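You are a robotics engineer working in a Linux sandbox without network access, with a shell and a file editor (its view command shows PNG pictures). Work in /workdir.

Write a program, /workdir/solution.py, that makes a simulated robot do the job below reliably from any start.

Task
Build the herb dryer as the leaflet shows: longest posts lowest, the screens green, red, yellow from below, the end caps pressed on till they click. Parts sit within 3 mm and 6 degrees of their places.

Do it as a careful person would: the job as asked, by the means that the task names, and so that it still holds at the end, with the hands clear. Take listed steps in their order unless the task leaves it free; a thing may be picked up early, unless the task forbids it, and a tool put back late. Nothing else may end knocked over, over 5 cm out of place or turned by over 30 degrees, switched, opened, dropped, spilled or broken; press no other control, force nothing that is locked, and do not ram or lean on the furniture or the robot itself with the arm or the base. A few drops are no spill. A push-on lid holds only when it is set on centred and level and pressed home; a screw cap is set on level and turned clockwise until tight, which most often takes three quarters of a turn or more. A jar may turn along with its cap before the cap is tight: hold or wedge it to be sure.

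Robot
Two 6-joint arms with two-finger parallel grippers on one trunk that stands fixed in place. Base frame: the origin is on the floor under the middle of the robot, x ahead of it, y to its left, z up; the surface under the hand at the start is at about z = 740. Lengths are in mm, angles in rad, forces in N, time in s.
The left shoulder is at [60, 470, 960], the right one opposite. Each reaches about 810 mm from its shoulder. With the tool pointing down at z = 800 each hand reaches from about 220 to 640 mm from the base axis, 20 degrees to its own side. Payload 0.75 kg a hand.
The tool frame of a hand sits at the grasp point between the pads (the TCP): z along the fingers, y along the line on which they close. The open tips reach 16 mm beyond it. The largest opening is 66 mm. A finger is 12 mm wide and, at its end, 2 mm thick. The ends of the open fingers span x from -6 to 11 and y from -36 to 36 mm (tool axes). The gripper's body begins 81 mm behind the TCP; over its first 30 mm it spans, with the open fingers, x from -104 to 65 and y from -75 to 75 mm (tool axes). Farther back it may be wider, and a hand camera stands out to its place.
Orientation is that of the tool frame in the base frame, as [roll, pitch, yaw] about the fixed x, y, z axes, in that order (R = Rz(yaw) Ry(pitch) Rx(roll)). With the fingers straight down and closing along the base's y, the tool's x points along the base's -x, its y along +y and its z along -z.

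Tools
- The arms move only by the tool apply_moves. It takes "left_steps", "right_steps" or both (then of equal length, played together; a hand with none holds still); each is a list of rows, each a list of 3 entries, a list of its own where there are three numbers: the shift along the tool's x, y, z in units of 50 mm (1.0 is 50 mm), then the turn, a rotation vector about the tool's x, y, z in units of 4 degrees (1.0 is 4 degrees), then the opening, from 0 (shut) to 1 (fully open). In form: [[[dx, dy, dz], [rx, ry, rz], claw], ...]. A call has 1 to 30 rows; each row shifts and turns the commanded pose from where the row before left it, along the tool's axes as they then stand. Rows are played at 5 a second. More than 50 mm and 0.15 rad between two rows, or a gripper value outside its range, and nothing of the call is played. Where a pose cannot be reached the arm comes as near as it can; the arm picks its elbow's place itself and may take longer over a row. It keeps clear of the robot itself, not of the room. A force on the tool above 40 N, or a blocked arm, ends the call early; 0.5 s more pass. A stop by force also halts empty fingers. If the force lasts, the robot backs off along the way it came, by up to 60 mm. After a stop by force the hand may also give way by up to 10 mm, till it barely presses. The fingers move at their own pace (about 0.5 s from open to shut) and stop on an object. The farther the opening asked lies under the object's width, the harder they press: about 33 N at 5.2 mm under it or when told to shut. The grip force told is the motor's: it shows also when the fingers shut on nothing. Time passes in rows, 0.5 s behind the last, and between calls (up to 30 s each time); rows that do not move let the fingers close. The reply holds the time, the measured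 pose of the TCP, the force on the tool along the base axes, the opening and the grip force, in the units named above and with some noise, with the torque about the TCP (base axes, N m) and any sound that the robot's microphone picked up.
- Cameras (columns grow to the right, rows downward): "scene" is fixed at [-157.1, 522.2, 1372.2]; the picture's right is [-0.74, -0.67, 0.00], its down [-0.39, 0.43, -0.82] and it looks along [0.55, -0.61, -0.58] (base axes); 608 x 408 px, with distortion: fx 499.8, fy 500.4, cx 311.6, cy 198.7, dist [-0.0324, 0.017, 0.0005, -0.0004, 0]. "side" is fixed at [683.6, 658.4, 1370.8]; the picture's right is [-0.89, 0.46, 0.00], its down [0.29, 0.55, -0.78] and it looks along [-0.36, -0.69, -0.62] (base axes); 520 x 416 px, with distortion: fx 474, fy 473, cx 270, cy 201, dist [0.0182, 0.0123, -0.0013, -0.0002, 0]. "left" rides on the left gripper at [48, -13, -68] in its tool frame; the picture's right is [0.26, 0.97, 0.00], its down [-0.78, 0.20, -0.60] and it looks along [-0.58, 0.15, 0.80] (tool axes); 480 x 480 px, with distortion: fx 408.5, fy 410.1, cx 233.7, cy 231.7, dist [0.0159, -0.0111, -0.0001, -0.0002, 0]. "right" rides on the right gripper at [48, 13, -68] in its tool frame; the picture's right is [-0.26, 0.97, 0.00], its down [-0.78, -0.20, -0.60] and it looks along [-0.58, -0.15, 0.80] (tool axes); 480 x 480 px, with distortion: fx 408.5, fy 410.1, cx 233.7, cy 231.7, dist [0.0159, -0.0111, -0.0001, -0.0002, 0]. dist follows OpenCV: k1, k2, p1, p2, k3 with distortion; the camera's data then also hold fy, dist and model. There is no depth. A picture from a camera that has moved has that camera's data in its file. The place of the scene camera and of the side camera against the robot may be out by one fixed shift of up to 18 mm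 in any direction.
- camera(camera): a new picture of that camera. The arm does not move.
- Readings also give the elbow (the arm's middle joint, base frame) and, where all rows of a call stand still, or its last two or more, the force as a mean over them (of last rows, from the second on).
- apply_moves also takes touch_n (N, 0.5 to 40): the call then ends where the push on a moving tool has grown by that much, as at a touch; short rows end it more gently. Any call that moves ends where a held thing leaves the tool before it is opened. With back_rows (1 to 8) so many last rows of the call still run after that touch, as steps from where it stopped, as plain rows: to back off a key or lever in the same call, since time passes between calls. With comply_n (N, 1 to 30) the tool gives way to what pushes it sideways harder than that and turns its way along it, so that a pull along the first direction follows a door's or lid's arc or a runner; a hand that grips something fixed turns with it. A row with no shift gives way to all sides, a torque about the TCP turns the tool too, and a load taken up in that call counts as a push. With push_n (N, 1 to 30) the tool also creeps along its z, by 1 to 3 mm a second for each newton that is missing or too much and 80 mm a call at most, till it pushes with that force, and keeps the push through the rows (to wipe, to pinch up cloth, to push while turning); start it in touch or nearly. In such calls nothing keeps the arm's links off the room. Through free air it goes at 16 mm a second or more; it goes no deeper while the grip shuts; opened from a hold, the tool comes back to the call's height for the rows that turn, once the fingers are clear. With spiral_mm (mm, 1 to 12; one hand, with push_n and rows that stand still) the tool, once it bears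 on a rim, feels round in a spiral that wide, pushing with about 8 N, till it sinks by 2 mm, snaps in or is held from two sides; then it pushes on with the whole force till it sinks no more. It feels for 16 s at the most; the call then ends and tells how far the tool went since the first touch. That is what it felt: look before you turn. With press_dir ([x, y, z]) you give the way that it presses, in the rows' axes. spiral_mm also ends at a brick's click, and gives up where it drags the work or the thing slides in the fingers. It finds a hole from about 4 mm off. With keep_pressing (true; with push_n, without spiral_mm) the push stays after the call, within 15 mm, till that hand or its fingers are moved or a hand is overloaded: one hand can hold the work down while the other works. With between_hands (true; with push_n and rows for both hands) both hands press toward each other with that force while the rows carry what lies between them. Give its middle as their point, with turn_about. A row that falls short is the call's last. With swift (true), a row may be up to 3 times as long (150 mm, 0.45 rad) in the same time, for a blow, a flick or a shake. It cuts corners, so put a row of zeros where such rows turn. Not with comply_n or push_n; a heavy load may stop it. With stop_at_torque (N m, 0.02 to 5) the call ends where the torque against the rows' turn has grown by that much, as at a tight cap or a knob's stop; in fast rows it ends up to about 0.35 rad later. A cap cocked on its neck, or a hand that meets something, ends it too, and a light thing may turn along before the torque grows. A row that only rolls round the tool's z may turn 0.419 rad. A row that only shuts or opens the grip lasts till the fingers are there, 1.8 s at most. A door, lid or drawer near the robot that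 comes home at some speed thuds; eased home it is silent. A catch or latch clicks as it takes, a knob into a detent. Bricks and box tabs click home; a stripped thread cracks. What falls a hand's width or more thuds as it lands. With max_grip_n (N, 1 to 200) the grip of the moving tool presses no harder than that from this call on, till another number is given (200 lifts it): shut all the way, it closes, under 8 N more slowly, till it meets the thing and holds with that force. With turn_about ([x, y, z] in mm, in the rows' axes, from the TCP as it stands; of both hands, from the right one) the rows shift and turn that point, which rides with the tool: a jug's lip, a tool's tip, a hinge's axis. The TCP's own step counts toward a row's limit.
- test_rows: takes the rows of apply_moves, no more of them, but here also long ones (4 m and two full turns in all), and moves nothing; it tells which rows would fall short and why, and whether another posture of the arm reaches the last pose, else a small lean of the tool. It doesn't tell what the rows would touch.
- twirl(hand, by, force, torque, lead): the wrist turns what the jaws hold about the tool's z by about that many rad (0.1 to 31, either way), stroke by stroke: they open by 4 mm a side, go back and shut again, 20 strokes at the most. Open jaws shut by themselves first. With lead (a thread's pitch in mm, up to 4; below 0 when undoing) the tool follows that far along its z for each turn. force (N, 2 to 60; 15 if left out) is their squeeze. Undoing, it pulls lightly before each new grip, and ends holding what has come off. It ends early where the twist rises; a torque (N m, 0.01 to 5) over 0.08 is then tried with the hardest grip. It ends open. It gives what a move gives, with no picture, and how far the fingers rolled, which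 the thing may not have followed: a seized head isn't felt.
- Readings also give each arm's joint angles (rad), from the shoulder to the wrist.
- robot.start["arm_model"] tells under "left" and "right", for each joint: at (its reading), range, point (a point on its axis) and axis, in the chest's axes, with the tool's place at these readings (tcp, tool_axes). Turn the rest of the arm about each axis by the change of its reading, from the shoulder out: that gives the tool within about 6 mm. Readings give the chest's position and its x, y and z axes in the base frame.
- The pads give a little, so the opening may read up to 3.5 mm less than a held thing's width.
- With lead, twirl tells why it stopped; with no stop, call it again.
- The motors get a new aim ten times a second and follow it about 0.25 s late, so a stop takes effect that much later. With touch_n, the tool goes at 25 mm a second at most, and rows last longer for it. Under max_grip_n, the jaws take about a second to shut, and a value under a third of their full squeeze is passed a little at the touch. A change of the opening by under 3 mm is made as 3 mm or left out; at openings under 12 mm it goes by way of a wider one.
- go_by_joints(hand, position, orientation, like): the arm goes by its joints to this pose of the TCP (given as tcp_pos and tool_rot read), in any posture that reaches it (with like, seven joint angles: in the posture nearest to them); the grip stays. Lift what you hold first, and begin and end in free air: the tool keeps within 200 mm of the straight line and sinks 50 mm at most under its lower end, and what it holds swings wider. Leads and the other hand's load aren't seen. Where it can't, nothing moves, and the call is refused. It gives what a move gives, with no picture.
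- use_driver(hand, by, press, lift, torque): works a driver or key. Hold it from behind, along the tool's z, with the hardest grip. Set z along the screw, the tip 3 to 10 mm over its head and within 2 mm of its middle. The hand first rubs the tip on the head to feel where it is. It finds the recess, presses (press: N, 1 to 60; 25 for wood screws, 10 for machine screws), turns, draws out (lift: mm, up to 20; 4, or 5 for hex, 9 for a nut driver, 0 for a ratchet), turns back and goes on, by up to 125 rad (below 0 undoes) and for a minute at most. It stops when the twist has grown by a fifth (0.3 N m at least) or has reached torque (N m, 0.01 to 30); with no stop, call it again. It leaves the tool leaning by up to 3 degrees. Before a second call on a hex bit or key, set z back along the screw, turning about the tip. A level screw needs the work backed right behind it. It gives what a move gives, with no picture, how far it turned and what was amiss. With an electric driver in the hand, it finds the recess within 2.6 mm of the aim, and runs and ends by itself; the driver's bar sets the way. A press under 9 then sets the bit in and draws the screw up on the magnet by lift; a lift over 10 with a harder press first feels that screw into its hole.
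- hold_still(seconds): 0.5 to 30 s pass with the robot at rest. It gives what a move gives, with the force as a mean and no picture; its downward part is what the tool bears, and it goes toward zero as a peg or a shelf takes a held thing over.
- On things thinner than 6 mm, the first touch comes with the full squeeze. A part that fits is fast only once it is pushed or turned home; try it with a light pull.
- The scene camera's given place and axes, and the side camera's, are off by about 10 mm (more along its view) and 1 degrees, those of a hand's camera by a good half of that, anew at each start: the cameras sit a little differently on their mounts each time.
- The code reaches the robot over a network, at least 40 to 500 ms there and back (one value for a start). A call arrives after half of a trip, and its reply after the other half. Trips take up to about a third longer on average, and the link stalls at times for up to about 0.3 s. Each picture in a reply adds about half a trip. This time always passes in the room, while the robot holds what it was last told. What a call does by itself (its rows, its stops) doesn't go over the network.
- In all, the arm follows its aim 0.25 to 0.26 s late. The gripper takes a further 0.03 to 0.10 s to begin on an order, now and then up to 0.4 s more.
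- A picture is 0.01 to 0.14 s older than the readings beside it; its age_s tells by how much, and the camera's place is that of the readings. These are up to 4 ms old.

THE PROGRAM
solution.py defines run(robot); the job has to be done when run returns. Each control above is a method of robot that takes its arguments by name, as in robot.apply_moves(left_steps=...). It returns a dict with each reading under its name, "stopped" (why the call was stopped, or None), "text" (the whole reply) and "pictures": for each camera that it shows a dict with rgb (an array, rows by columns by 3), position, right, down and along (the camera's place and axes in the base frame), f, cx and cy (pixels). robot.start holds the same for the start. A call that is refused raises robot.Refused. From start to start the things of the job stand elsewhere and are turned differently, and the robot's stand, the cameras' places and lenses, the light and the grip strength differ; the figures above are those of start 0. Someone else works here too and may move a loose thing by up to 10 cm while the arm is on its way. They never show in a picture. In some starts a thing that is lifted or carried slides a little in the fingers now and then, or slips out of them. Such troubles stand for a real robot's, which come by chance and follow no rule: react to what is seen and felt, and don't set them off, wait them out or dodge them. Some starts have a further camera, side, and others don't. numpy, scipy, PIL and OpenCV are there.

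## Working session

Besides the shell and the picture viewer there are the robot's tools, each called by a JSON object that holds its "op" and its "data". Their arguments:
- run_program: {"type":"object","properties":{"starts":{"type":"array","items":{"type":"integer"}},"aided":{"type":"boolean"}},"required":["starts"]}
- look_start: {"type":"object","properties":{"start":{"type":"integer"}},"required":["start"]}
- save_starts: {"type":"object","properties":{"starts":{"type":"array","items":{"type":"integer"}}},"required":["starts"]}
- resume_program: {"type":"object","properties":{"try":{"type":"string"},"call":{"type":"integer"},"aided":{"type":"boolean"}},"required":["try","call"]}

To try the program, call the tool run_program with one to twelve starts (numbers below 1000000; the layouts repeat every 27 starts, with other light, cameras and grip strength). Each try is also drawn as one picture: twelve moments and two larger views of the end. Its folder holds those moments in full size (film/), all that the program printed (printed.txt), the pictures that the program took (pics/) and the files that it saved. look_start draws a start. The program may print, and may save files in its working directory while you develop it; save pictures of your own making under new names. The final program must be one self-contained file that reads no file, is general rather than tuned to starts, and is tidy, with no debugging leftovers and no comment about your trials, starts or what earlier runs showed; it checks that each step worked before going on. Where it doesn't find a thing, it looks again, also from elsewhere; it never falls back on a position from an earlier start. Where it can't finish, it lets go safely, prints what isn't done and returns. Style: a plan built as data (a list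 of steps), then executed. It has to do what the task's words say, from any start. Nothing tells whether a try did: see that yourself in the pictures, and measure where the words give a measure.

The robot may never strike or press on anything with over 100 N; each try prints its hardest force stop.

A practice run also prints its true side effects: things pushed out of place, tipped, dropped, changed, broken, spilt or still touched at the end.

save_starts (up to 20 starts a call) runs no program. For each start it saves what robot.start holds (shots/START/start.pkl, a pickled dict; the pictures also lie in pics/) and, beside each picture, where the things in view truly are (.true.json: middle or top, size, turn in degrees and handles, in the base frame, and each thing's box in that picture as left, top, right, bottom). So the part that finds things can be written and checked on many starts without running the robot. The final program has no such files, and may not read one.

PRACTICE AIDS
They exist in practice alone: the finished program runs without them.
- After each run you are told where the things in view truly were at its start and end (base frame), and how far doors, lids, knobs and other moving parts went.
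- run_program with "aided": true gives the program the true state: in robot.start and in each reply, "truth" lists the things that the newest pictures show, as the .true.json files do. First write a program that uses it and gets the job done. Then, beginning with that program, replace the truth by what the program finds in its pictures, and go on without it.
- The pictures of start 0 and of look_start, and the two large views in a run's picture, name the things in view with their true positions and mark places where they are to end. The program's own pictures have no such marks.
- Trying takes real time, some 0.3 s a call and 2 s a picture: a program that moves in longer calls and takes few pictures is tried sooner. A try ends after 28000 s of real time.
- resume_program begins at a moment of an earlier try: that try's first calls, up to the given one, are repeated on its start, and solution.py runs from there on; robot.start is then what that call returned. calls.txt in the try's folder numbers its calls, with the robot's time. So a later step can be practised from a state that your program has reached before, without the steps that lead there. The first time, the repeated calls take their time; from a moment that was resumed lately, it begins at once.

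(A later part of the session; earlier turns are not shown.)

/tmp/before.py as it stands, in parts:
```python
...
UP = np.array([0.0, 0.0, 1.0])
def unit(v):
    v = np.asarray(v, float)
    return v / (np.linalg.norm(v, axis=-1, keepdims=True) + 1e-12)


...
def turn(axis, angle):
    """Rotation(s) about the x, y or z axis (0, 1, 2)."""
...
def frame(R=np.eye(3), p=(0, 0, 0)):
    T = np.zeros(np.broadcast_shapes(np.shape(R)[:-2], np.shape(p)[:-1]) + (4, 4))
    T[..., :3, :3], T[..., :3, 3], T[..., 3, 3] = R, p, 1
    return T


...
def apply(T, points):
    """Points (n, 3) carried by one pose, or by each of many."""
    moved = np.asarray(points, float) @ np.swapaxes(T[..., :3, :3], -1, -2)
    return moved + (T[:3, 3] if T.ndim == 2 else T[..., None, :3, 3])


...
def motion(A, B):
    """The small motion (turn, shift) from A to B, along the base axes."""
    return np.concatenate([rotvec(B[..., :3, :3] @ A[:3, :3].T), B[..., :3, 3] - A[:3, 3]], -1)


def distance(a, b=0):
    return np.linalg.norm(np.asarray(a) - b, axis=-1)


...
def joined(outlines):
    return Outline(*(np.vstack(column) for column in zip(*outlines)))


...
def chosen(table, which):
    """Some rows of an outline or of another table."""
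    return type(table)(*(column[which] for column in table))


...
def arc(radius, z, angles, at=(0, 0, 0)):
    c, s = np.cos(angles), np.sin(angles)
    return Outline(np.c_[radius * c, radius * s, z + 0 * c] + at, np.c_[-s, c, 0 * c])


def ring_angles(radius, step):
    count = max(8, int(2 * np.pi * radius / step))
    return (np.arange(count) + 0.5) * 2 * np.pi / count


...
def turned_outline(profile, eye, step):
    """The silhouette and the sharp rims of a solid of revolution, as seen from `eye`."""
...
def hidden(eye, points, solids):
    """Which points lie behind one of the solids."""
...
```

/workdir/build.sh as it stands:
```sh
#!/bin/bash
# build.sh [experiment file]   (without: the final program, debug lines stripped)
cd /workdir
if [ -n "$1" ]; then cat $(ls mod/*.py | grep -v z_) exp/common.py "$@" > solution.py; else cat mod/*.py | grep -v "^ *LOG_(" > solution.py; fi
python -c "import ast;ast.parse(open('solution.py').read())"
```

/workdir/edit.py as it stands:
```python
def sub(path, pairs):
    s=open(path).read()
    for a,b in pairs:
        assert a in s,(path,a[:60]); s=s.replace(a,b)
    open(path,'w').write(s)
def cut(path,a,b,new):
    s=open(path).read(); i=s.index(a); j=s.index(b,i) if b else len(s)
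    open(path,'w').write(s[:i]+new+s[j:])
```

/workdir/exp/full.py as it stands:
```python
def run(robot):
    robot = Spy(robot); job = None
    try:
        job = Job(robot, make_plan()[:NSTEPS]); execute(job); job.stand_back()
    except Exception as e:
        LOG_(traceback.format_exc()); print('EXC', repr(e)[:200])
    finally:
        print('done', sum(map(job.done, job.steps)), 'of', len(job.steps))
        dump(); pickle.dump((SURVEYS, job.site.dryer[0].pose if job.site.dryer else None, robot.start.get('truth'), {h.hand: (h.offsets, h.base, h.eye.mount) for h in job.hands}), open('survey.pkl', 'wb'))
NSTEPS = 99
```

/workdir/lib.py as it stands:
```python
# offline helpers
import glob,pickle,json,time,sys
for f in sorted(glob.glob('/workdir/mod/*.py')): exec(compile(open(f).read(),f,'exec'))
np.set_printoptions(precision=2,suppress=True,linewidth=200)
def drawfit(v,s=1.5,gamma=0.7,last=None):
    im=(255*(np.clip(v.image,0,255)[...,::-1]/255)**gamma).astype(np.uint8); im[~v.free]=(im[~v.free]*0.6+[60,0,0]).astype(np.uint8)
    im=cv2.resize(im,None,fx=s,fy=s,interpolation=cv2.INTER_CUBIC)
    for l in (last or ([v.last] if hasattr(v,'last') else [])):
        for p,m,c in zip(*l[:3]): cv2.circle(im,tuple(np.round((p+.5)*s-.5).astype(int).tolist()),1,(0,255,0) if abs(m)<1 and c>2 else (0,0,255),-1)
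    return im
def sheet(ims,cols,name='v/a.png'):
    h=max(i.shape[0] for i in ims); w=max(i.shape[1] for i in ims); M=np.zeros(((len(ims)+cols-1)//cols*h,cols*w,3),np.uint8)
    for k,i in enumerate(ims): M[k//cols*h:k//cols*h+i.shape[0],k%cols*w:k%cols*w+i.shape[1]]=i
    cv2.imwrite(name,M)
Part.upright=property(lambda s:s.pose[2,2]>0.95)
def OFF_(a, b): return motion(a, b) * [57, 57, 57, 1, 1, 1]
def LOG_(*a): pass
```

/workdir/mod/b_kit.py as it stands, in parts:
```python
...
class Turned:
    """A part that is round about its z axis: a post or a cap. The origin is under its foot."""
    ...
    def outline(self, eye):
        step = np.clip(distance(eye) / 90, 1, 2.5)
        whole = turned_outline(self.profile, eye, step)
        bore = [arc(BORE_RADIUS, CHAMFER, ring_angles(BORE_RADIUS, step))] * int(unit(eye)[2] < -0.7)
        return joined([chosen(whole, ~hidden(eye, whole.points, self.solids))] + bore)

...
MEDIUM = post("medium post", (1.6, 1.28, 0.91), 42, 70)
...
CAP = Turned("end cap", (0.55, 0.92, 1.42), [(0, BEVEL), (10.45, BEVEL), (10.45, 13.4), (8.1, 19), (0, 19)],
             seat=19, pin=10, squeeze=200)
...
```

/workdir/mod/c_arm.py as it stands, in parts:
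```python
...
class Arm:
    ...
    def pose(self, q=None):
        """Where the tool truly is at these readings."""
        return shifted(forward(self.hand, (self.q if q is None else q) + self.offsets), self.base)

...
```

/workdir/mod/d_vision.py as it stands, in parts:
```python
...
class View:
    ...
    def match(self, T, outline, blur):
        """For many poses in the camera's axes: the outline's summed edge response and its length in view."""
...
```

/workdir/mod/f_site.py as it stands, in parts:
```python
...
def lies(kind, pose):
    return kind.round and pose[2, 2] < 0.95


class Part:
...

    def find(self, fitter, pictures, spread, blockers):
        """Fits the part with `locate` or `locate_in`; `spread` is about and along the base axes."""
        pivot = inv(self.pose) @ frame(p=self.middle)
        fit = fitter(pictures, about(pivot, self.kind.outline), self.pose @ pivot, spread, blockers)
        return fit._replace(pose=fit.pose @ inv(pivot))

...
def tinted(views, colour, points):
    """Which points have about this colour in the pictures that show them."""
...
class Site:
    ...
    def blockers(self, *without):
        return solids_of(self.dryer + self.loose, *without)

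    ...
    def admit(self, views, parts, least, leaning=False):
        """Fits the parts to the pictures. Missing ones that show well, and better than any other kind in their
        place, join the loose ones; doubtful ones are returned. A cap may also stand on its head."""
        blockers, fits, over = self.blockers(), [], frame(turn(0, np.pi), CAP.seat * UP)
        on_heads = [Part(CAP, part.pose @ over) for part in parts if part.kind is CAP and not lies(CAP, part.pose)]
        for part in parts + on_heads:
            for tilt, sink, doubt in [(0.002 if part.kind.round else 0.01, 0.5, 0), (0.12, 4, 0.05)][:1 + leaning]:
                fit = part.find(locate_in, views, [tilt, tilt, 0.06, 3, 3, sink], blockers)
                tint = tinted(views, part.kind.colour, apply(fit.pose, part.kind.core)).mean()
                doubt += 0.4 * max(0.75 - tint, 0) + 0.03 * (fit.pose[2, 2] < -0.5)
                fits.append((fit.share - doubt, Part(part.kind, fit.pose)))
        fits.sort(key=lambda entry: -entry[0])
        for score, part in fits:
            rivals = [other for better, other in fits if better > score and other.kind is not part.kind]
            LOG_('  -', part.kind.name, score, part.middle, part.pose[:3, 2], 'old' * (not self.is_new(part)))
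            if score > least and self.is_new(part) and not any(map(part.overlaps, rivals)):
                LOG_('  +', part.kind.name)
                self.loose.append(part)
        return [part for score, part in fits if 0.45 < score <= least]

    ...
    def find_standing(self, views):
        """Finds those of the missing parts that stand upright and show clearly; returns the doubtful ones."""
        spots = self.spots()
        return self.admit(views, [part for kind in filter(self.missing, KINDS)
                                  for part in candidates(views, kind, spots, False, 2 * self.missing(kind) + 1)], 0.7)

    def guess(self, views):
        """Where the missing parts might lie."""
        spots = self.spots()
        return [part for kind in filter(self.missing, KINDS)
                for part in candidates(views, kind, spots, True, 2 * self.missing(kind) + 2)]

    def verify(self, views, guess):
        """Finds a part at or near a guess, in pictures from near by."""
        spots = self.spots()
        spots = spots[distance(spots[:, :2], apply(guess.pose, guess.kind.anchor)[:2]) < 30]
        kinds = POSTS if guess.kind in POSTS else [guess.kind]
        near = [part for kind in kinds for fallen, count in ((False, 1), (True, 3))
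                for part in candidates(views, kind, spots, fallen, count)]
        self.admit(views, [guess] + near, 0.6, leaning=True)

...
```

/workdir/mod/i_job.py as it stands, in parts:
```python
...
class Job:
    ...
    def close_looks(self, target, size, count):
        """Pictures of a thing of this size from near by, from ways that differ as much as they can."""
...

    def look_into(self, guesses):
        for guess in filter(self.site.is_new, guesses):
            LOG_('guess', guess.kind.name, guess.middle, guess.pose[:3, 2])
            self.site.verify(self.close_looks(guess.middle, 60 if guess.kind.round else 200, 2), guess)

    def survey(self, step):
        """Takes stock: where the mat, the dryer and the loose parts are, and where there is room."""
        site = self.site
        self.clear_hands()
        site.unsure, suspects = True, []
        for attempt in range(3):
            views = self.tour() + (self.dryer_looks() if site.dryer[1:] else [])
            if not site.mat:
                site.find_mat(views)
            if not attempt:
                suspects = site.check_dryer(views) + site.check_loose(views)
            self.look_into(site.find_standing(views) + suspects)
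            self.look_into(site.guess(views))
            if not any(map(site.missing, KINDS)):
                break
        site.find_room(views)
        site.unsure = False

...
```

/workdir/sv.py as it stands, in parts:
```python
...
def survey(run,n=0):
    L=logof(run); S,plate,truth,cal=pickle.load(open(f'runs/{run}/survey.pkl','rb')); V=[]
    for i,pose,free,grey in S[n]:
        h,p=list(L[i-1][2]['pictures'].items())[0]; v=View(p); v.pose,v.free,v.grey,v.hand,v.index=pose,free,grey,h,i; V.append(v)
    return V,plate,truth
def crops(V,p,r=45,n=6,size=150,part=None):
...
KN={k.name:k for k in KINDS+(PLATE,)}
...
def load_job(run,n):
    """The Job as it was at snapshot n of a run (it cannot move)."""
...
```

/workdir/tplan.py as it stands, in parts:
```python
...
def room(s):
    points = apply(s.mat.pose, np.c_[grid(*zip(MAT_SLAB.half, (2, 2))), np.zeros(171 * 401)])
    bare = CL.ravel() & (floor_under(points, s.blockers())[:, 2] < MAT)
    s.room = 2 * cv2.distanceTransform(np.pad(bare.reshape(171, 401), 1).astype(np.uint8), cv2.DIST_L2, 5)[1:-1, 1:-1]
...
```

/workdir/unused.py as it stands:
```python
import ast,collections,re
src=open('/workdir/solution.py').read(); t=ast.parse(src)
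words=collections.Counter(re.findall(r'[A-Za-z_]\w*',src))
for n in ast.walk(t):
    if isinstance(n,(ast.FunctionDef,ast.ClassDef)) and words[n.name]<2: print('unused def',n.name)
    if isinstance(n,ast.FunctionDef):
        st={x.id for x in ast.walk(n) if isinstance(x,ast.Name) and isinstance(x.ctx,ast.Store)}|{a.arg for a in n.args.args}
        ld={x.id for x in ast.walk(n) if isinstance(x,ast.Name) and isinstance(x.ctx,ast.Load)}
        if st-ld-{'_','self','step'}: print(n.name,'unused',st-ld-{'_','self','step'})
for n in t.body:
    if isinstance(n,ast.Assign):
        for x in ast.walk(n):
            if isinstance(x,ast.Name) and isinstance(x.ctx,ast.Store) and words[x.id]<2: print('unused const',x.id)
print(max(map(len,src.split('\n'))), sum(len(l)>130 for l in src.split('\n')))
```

```bash
cd /workdir && cat > t54.py <<'E'
from sv import *
import lib
lib.LOG_=lambda *a: None
run='022_start57'
job=load_job(run,4); s=job.site
part=next(p for p in s.loose if p.kind is MEDIUM and lies(MEDIUM,p.pose)); print(part.middle)
V=sum((survey(run,k)[0] for k in (4,9,11)),[])
rows=[np.hstack([crops([v],part.middle,50,1,240,p)[0] for v in V]) for p in (None,part)]
cv2.imwrite('v/a.png',np.vstack(rows))
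for v in V:
    f=part.find(locate,v,[0.01,0.01,0.04,2,2,1],s.blockers(part)); print(v.hand,'%.2f'%f.share,'%.0f'%f.seen,np.round(motion(part.pose,f.pose)*[57,57,57,1,1,1],1),round(float(distance(v.pose[:3,3],part.middle))))
print(tinted(V,MEDIUM.colour,apply(part.pose,MEDIUM.core)))
E
export OMP_NUM_THREADS=1; python t54.py; grep -E "^ *[0-9]+ +[0-9.]+ cal" runs/022_start57/log.txt | cut -c1-200
```

```text
[643.35 138.69 750.76]
left 0.60 70 [ 0.  -0.2  0.7 -0.7 -0.3 -0.7] 308
left 0.69 83 [-0.   0.2  2.1 -0.   2.2  0.1] 374
left 0.67 71 [ 0.1 -0.3  0.5 -0.6  0.1 -0.6] 308
left 0.64 79 [-0.   0.   1.4 -0.9 -0.  -0.1] 310
left 0.53 75 [-0.   0.  -0.  -1.5  2.2 -0.3] 307
right 0.79 73 [ 0.1 -0.5  0.6  0.8 -0.1  0.2] 315
[ True  True  True  True]
  32   65.4 cal left 3 [2.5 3.3 7.  2.6 2.8 2.  1.6 3.2] [ 4.9  0.1 -0.3  4.1 -0.6  6.3] [-43.1 -33.7  -1. ]
  32   65.4 cal left 3 [2.5 3.3 7.  2.6 2.8 2.  1.6 3.2] [ 4.9  0.1 -0.3  4.1 -0.6  6.3] [-43.1 -33.7  -1. ]
  60  131.0 cal right 3 [5.5 6.4 4.1 7.6 8.  6.5 2.  8.8] [ 6.7  0.2  0.1 -1.9 -0.9 -2.8] [ 57.9 -24.    1. ]
  60  131.0 cal right 3 [5.5 6.4 4.1 7.6 8.  6.5 2.  8.8] [ 6.7  0.2  0.1 -1.9 -0.9 -2.8] [ 57.9 -24.    1. ]
```

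View /workdir/v/a.png

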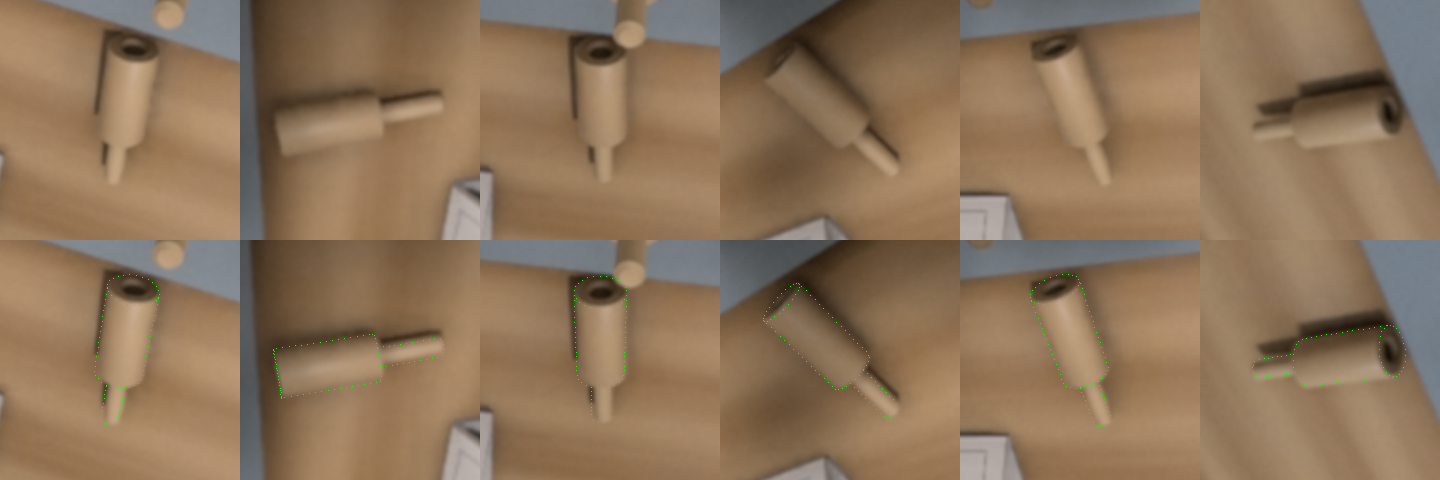

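```bash
cd /workdir && python - <<'E'
import glob,re,numpy as np
adm=[];rej=[]
for f in sorted(glob.glob('runs/01[689]*/log.txt')+glob.glob('runs/02*/log.txt')):
    L=open(f).read().split('\n'); ver=False; first=False
    for k,l in enumerate(L):
        if ' guess ' in l: ver=True; first=True
        elif ' views ' in l and l.split()[-1] not in '12': ver=False
        m=re.match(r'\s*(\d+)\s+\S+\s+- (\D+) (\d\S+) (\[.*?\]) (\[.*?\]) ?(old)?',l)
        if m and ver and not m[6]:
            r=(float(m[3]),m[2],f[5:16],m[1],m[4],m[5])
            if '  + ' in L[k+1]: adm.append(r)
            elif first: rej.append(r)
            first=False
print(len(adm),len(rej))
for r in sorted(adm)[:10]: print('A',*r)
for r in sorted(rej)[::-1][:14]: print('R',*r)
E
```

```text
24 20
A 0.62 medium post 019_start60 108 [ 761.3 -300.5  751. ] [1.  0.2 0. ]
A 0.62 medium post 019_start78 113 [642.2  85.6 750.3] [ 1. -0.  0.]
A 0.62 medium post 022_start59 119 [640.  217.3 751.3] [ 1.  -0.   0.1]
A 0.63 medium post 019_start76 133 [646.7  72.6 751. ] [ 1.  -0.1  0. ]
A 0.63 medium post 022_start57 219 [643.3 138.7 750.8] [1.  0.2 0. ]
A 0.65 medium post 022_start68 109 [640.5 361.8 750.2] [ 1. -0.  0.]
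A 0.72 short post 019_start75 145 [ 669.  -298.2  749.8] [ 1. -0.  0.]
A 0.73 end cap 022_start57 109 [340.8  -9.3 761.5] [-0.  0.  1.]
A 0.75 end cap 022_start57 123 [ 343.2 -105.3  761.1] [-0.  0.  1.]
A 0.77 end cap 020_start70 109 [ 349.8 -320.9  761.5] [-0.  0.  1.]
R 0.6 medium post 022_start57 131 [643.1 140.  749.3] [1.  0.2 0. ]
R 0.6 end cap 021_start62 972 [328.   69.1 766.7] [-0.   0.1  1. ]
R 0.58 medium post 022_start59 110 [639.8 217.5 750.6] [ 1. -0.  0.]
R 0.58 medium post 022_start57 201 [642.9 139.2 749.8] [1.  0.2 0. ]
R 0.56 medium post 022_start57 146 [643.4 138.6 749.6] [1.  0.2 0. ]
R 0.49 medium post 019_start75 113 [654.9 230.2 751.8] [1.  0.1 0. ]
R 0.48 medium post 019_start75 138 [ 548.8 -339.7  771.9] [-1.  -0.2  0. ]
R 0.47 end cap 021_start62 986 [327.1  66.7 761.9] [-0.8 -0.6 -0. ]
R 0.4 medium post 019_start76 116 [257.9   3.9 749.7] [ 0.3 -1.  -0. ]
R 0.4 medium post 019_start75 121 [ 667.5 -291.2  749.1] [-1. -0. -0.]
R 0.39 medium post 022_start57 139 [191.5 395.5 774.7] [ 0. -0.  1.]
R 0.39 medium post 019_start76 109 [247.6 -16.9 749.6] [-0.2  1.  -0. ]
R 0.38 medium post 022_start69 112 [240.5  23.8 739.7] [-0.2 -1.   0. ]
R 0.37 medium post 019_start76 123 [257.4   9.1 775.2] [0. 0. 1.]
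```

```bash
cd /workdir && cat > t55.py <<'E'
from sv import *
import lib,glob,re
lib.LOG_=lambda *a: None
def variant(limit,r,z):
    def outline(self,eye):
        step=np.clip(distance(eye)/90,1,2.5); whole=turned_outline(self.profile,eye,step)
        bore=[arc(r,z,ring_angles(r,step))]*int(unit(eye)[2]<limit)
        return joined([chosen(whole,~hidden(eye,whole.points,self.solids))]+bore)
    return outline
VAR={'cur':(-0.7,4.2,1.5),'a':(-0.3,4.2,1.5),'b':(-0.3,5.0,0.8),'c':(-0.3,5.7,0.4),'d':(-0.3,4.5,0.4)}
tot={k:[] for k in VAR}
for f in sorted(glob.glob('runs/019*/log.txt')+glob.glob('runs/018*/log.txt')+glob.glob('runs/02[02]*/log.txt')):
    run=f.split('/')[1]; L=open(f).read().split('\n'); S=None
    gs=[(np.array(re.findall(r'\[(.*?)\]',l)[0].split(),float),int(L[k+1].split()[-2])) for k,l in enumerate(L) if 'guess medium' in l and ' views ' in L[k+1]]
    if not gs: continue
    job=load_job(run,3); s=job.site
    for part in [p for p in s.loose if p.kind is MEDIUM and lies(MEDIUM,p.pose)]:
        for g,n in gs:
            if distance(g,part.middle)>45: continue
            V=survey(run,n)[0]; row=[]
            rev=Part(MEDIUM,part.pose@frame(turn(0,np.pi),MEDIUM.seat*UP))
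            for k,a in VAR.items():
                Turned.outline=variant(*a); sh=[p.find(locate_in,V,[0.002,0.002,0.06,3,3,0.5],s.blockers(part)).share for p in (part,rev)]; tot[k].append(sh); row.append('%s %.2f/%.2f'%(k,*sh))
            print(run,n,np.round(part.middle),*row,flush=True)
for k,v in tot.items(): v=np.array(v); print(k,v.mean(0).round(3).tolist(),(v[:,0]-v[:,1]).min().round(3))
E
export OMP_NUM_THREADS=1; timeout 570 python t55.py
```

```text
018_start38 2 [635. 191. 750.] cur 0.68/0.46 a 0.68/0.46 b 0.66/0.46 c 0.65/0.46 d 0.62/0.46
019_start60 1 [ 761. -300.  751.] cur 0.63/0.56 a 0.63/0.56 b 0.60/0.56 c 0.64/0.56 d 0.63/0.56
019_start71 2 [ 705. -304.  749.] cur 0.76/0.64 a 0.75/0.64 b 0.75/0.64 c 0.75/0.64 d 0.74/0.64
019_start75 1 [654. 230. 752.] cur 0.57/0.41 a 0.57/0.41 b 0.54/0.41 c 0.51/0.41 d 0.57/0.41
019_start75 7 [654. 230. 752.] cur 0.82/0.65 a 0.80/0.65 b 0.76/0.65 c 0.78/0.65 d 0.76/0.65
019_start76 4 [647.  73. 751.] cur 0.64/0.50 a 0.62/0.50 b 0.58/0.50 c 0.54/0.50 d 0.57/0.50
019_start78 1 [642.  86. 750.] cur 0.62/0.52 a 0.62/0.52 b 0.64/0.52 c 0.65/0.52 d 0.62/0.52
020_start12 1 [ 694. -239.  750.] cur 0.85/0.68 a 0.85/0.68 b 0.83/0.68 c 0.85/0.68 d 0.82/0.68
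020_start6 1 [ 757. -306.  750.] cur 0.83/0.60 a 0.79/0.60 b 0.75/0.60 c 0.77/0.60 d 0.77/0.60
022_start57 4 [643. 139. 751.] cur 0.55/0.47 a 0.54/0.47 b 0.57/0.47 c 0.61/0.47 d 0.57/0.47
022_start57 6 [643. 139. 751.] cur 0.55/0.52 a 0.58/0.52 b 0.54/0.52 c 0.53/0.52 d 0.54/0.52
022_start57 9 [643. 139. 751.] cur 0.53/0.52 a 0.59/0.52 b 0.57/0.52 c 0.60/0.52 d 0.56/0.52
022_start57 11 [643. 139. 751.] cur 0.61/0.50 a 0.60/0.50 b 0.60/0.50 c 0.61/0.50 d 0.59/0.50
022_start59 1 [640. 217. 751.] cur 0.57/0.52 a 0.57/0.52 b 0.56/0.52 c 0.54/0.52 d 0.55/0.52
022_start59 2 [640. 217. 751.] cur 0.65/0.51 a 0.66/0.51 b 0.63/0.51 c 0.62/0.51 d 0.63/0.51
022_start63 1 [ 631. -301.  751.] cur 0.83/0.66 a 0.81/0.66 b 0.79/0.66 c 0.81/0.66 d 0.82/0.66
022_start68 1 [641. 362. 750.] cur 0.62/0.56 a 0.66/0.56 b 0.60/0.56 c 0.67/0.56 d 0.61/0.56
022_start69 2 [652. 189. 751.] cur 0.83/0.67 a 0.82/0.67 b 0.82/0.67 c 0.83/0.67 d 0.82/0.67
cur [0.673, 0.553] 0.002
a [0.675, 0.553] 0.051
b [0.655, 0.553] 0.023
c [0.666, 0.553] 0.013
d [0.654, 0.553] 0.017
```

```bash
cd /workdir && python - <<'E'
from edit import sub
sub('mod/b_kit.py',[("int(unit(eye)[2] < -0.7)","int(unit(eye)[2] < -0.3)")])
sub('mod/f_site.py',[
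('''        place, join the loose ones; doubtful ones are returned. A cap may also stand on its head."""
        blockers, fits, over = self.blockers(), [], frame(turn(0, np.pi), CAP.seat * UP)
        on_heads = [Part(CAP, part.pose @ over) for part in parts if part.kind is CAP and not lies(CAP, part.pose)]
        for part in parts + on_heads:
''','''        place, join the loose ones; doubtful ones are returned. Caps and lying posts are also tried end for end."""
        blockers, fits = self.blockers(), []
        for part in parts + [part.end_for_end() for part in parts if part.kind is CAP or lies(part.kind, part.pose)]:
'''),
('''    def find(self, fitter, pictures, spread, blockers):''','''    def end_for_end(self):
        return Part(self.kind, self.pose @ frame(turn(0, np.pi), self.kind.seat * UP))

    def find(self, fitter, pictures, spread, blockers):'''),
('''    def verify(self, views, guess):''','''    def verify(self, views, guess, least):'''),
('''        self.admit(views, [guess] + near, 0.6, leaning=True)''','''        self.admit(views, [guess] + near, least, leaning=True)''')])
sub('mod/i_job.py',[
('''    def look_into(self, guesses):''','''    def look_into(self, guesses, least):'''),
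('''            self.site.verify(self.close_looks(guess.middle, 60 if guess.kind.round else 200, 2), guess)''',
 '''            self.site.verify(self.close_looks(guess.middle, 60 if guess.kind.round else 200, 2), guess, least)'''),
('''        """Takes stock: where the mat, the dryer and the loose parts are, and where there is room."""''',
 '''        """Takes stock: where the mat, the dryer and the loose parts are, and where there is room. While a part is
        missing it looks again, and then also accepts a fainter outline."""'''),
('''        for attempt in range(3):
            views''','''        for attempt, least in enumerate((0.56, 0.53, 0.5)):
            views'''),
('''            self.look_into(site.find_standing(views) + suspects)
            self.look_into(site.guess(views))''','''            self.look_into(site.find_standing(views) + suspects, least)
            self.look_into(site.guess(views), least)''')])
E
cat > t56.py <<'E'
"""verify() on all recorded close looks of first surveys, with the true parts taken out"""
from sv import *
import lib,glob,re,sys,time
for f in sys.argv[1:]:
    run=f.split('/')[1]; L=open(f).read().split('\n'); first=next(k for k,l in enumerate(L) if ' == ' in l)
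    gs=[(re.search(r'guess (\D+) \[',l)[1],[np.array(x.split(),float) for x in re.findall(r'\[(.*?)\]',l)],int(L[k+1].split()[-2])) for k,l in enumerate(L[:first]) if ' guess ' in l and ' views ' in L[k+1]]
    for name,(g,ax),n in gs:
        job=load_job(run,3); s=job.site; kind=KN[name]
        true=min([p for p in s.loose if p.kind is kind],key=lambda p:(not lies(kind,p.pose),distance(p.middle,g))); s.loose.remove(true)
        R=np.eye(3) if ax[2]>.9 else turn(2,np.arctan2(ax[1],ax[0]))@turn(1,np.pi/2) if ax[2]>-.9 else turn(0,np.pi)
        out=[]; lib.LOG_=lambda *a: out.append(a); k=len(s.loose); t=time.time()
        s.verify(survey(run,n)[0],Part(kind,frame(R,g-R[:,2]*kind.height/2)),0.5)
        best=next((a for a in out if len(a)>2 and not a[-1]),None); new=s.loose[k:]
        print(run,n,name,'guess off %.0f'%distance(g,true.middle),'best %.2f'%best[2] if best else '-',[('%.1f'%distance(p.middle,true.middle),'%.2f'%(p.pose[:3,2]@true.pose[:3,2])) for p in new],'%.0fs'%(time.time()-t),flush=True)
E
export OMP_NUM_THREADS=1; ls runs/01[89]*/log.txt runs/02[02]*/log.txt | timeout 570 xargs -P 2 -n 2 python t56.py
```

```text
019_start60 1 medium post guess off 2 best 0.65 [('0.3', '1.00')] 6s
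018_start38 1 medium post guess off 84 best 0.37 [] 6s
019_start71 1 medium post guess off 762 best 0.33 [] 5s
018_start38 2 medium post guess off 2 best 0.68 [('0.2', '1.00')] 5s
019_start71 2 medium post guess off 3 best 0.78 [('0.2', '1.00')] 6s
018_start47 1 short post guess off 2 best 0.76 [('0.2', '1.00')] 7s
019_start75 1 medium post guess off 2 best 0.49 [] 7s
018_start47 2 short post guess off 6 best 0.73 [('0.6', '1.00')] 8s
019_start75 2 medium post guess off 496 best 0.35 [] 6s
019_start78 1 medium post guess off 1 best 0.65 [('0.1', '1.00')] 6s
019_start75 3 medium post guess off 466 best 0.33 [] 4s
019_start75 4 medium post guess off 585 best 0.48 [] 5s
020_start12 1 medium post guess off 2 best 0.85 [('0.5', '1.00')] 6s
019_start75 5 short post guess off 3 best 0.67 [('0.0', '1.00')] 6s
020_start6 1 medium post guess off 2 best 0.81 [('0.4', '1.00')] 7s
020_start70 1 end cap guess off 1 best 0.77 [('0.2', '1.00')] 3s
019_start75 7 medium post guess off 4 best 0.81 [('0.3', '1.00')] 6s
020_start70 2 short post guess off 4 best 0.80 [('0.2', '1.00')] 5s
019_start76 1 medium post guess off 402 best 0.40 [] 5s
020_start80 1 short post guess off 276 best 0.27 [] 7s
019_start76 2 medium post guess off 399 best 0.44 [] 6s
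019_start76 3 medium post guess off 395 best 0.41 [] 5s
020_start80 2 short post guess off 113 best 0.31 [] 7s
019_start76 4 medium post guess off 2 best 0.62 [('0.6', '1.00')] 6s
020_start80 3 short post guess off 2 best 0.81 [('0.4', '1.00')] 5s
022_start57 1 end cap guess off 4 best 0.73 [('0.6', '1.00')] 2s
022_start57 2 end cap guess off 4 best 0.77 [('0.1', '1.00')] 2s
022_start63 1 medium post guess off 2 best 0.81 [('0.2', '1.00')] 6s
022_start57 3 end cap guess off 5 best 0.75 [('0.0', '1.00')] 2s
022_start57 4 medium post guess off 3 best 0.58 [('1.8', '1.00')] 5s
022_start67 1 short post guess off 2 best 0.82 [('0.2', '1.00')] 6s
022_start57 5 medium post guess off 517 best 0.39 [] 6s
022_start68 1 medium post guess off 2 best 0.67 [('0.5', '1.00')] 6s
022_start57 6 medium post guess off 33 best 0.59 [('1.8', '1.00')] 6s
022_start68 2 short post guess off 1 best 0.85 [('0.0', '1.00')] 6s
022_start57 7 medium post guess off 493 best 0.25 [] 6s
022_start69 1 medium post guess off 424 best 0.39 [] 6s
022_start57 9 medium post guess off 3 best 0.61 [('1.2', '1.00')] 6s
022_start69 2 medium post guess off 1 best 0.82 [('0.5', '1.00')] 6s
022_start57 10 medium post guess off 773 best 0.31 [] 4s
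022_start73 1 short post guess off 427 best 0.31 [] 6s
022_start57 11 medium post guess off 10 best 0.62 [('0.5', '1.00')] 7s
022_start73 2 short post guess off 2 best 0.80 [('0.1', '1.00')] 7s
022_start59 1 medium post guess off 2 best 0.58 [('0.8', '1.00')] 7s
022_start79 1 short post guess off 1 best 0.84 [('0.2', '1.00')] 6s
022_start59 2 medium post guess off 10 best 0.61 [('0.7', '1.00')] 6s
```

```bash
cd /workdir && python - <<'E'
import glob,re,numpy as np
mat=[];dry=[];tou=[];snap=[];wid=[];plate=[];ncal=[]
for f in sorted(glob.glob('runs/01[89]*/log.txt')+glob.glob('runs/02*/log.txt')):
    n=0; last=None; kind=None
    for l in open(f):
        w=l.split()
        if len(w)<4: continue
        if w[2]=='mat': mat.append(float(w[3]))
        if w[2]=='dryer': dry.append(float(w[3]))
        if w[2]=='plate': plate.append(int(w[0]))
        if w[2]=='cal': ncal.append(int(w[4]))
        if w[2]=='==':
            if n: tou.append(n)
            n=0; kind=w[3]
        if w[2]=='touch': n+=1
        if w[2]=='push' and w[-1]=='True': snap.append((float(w[3]),np.linalg.norm(np.array(re.findall(r'\[(.*?)\]',l)[1].split(),float))))
        if w[2]=='width': wid.append((kind,float(w[3])))
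    if n: tou.append(n)
print('mat',np.sort(mat)[:6].tolist(),'dryer',np.sort(dry)[:8].tolist()); print('plate call',sorted(plate)[-8:],'fingers',sorted(ncal)[:6])
print('presses',np.bincount(tou)); s=np.array(snap); print('snap cmd',np.percentile(s[:,0],[0,50,90,100]),'force',np.percentile(s[:,1],[0,50,90,100]).round())
for k in set(k for k,_ in wid): print(k,np.percentile([w for kk,w in wid if kk==k],[0,5,50,95,100]).round(1))
E
```

```text
mat [0.89, 0.89, 0.91, 0.91, 0.91, 0.91] dryer [0.78, 0.79, 0.79, 0.79, 0.79, 0.8, 0.8, 0.81]
plate call [7, 7, 7, 7, 7, 7, 12, 12] fingers [3, 3, 3, 3, 3, 3]
presses [ 0 96]
snap cmd [ 4.  14.  21.5 29. ] force [ 9. 19. 23. 28.]
green [10.8 10.8 11.  11.2 11.2]
long [18.7 18.7 18.9 19.1 19.4]
medium [18.6 18.7 18.9 19.  19.4]
yellow [10.8 10.9 11.  11.2 11.2]
short [ 6.5 18.7 19.  19.3 19.4]
muslin [10.7 10.8 10.9 11.  11.1]
end [19.  19.3 19.7 20.  20.1]
red [10.8 10.8 11.  11.2 11.2]
```

```bash
cd /workdir && export OMP_NUM_THREADS=1 && python t50.py | head -3 && ./build.sh && python unused.py && ./build.sh exp/full.py
```

```text
1 0.8787306867739387 [ 0.  -0.  -0.2  1.3 -0.  -2. ]
0.4 0.8057004357054616 [-0.   0.1 -0.2  1.2  0.1 -0.4]
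2.2 0.881112413397288 [ 0.  -0.1 -0.2  1.3 -0.1 -3.2]
grasps unused {'lying'}
outline unused {'eye'}
120 0
```

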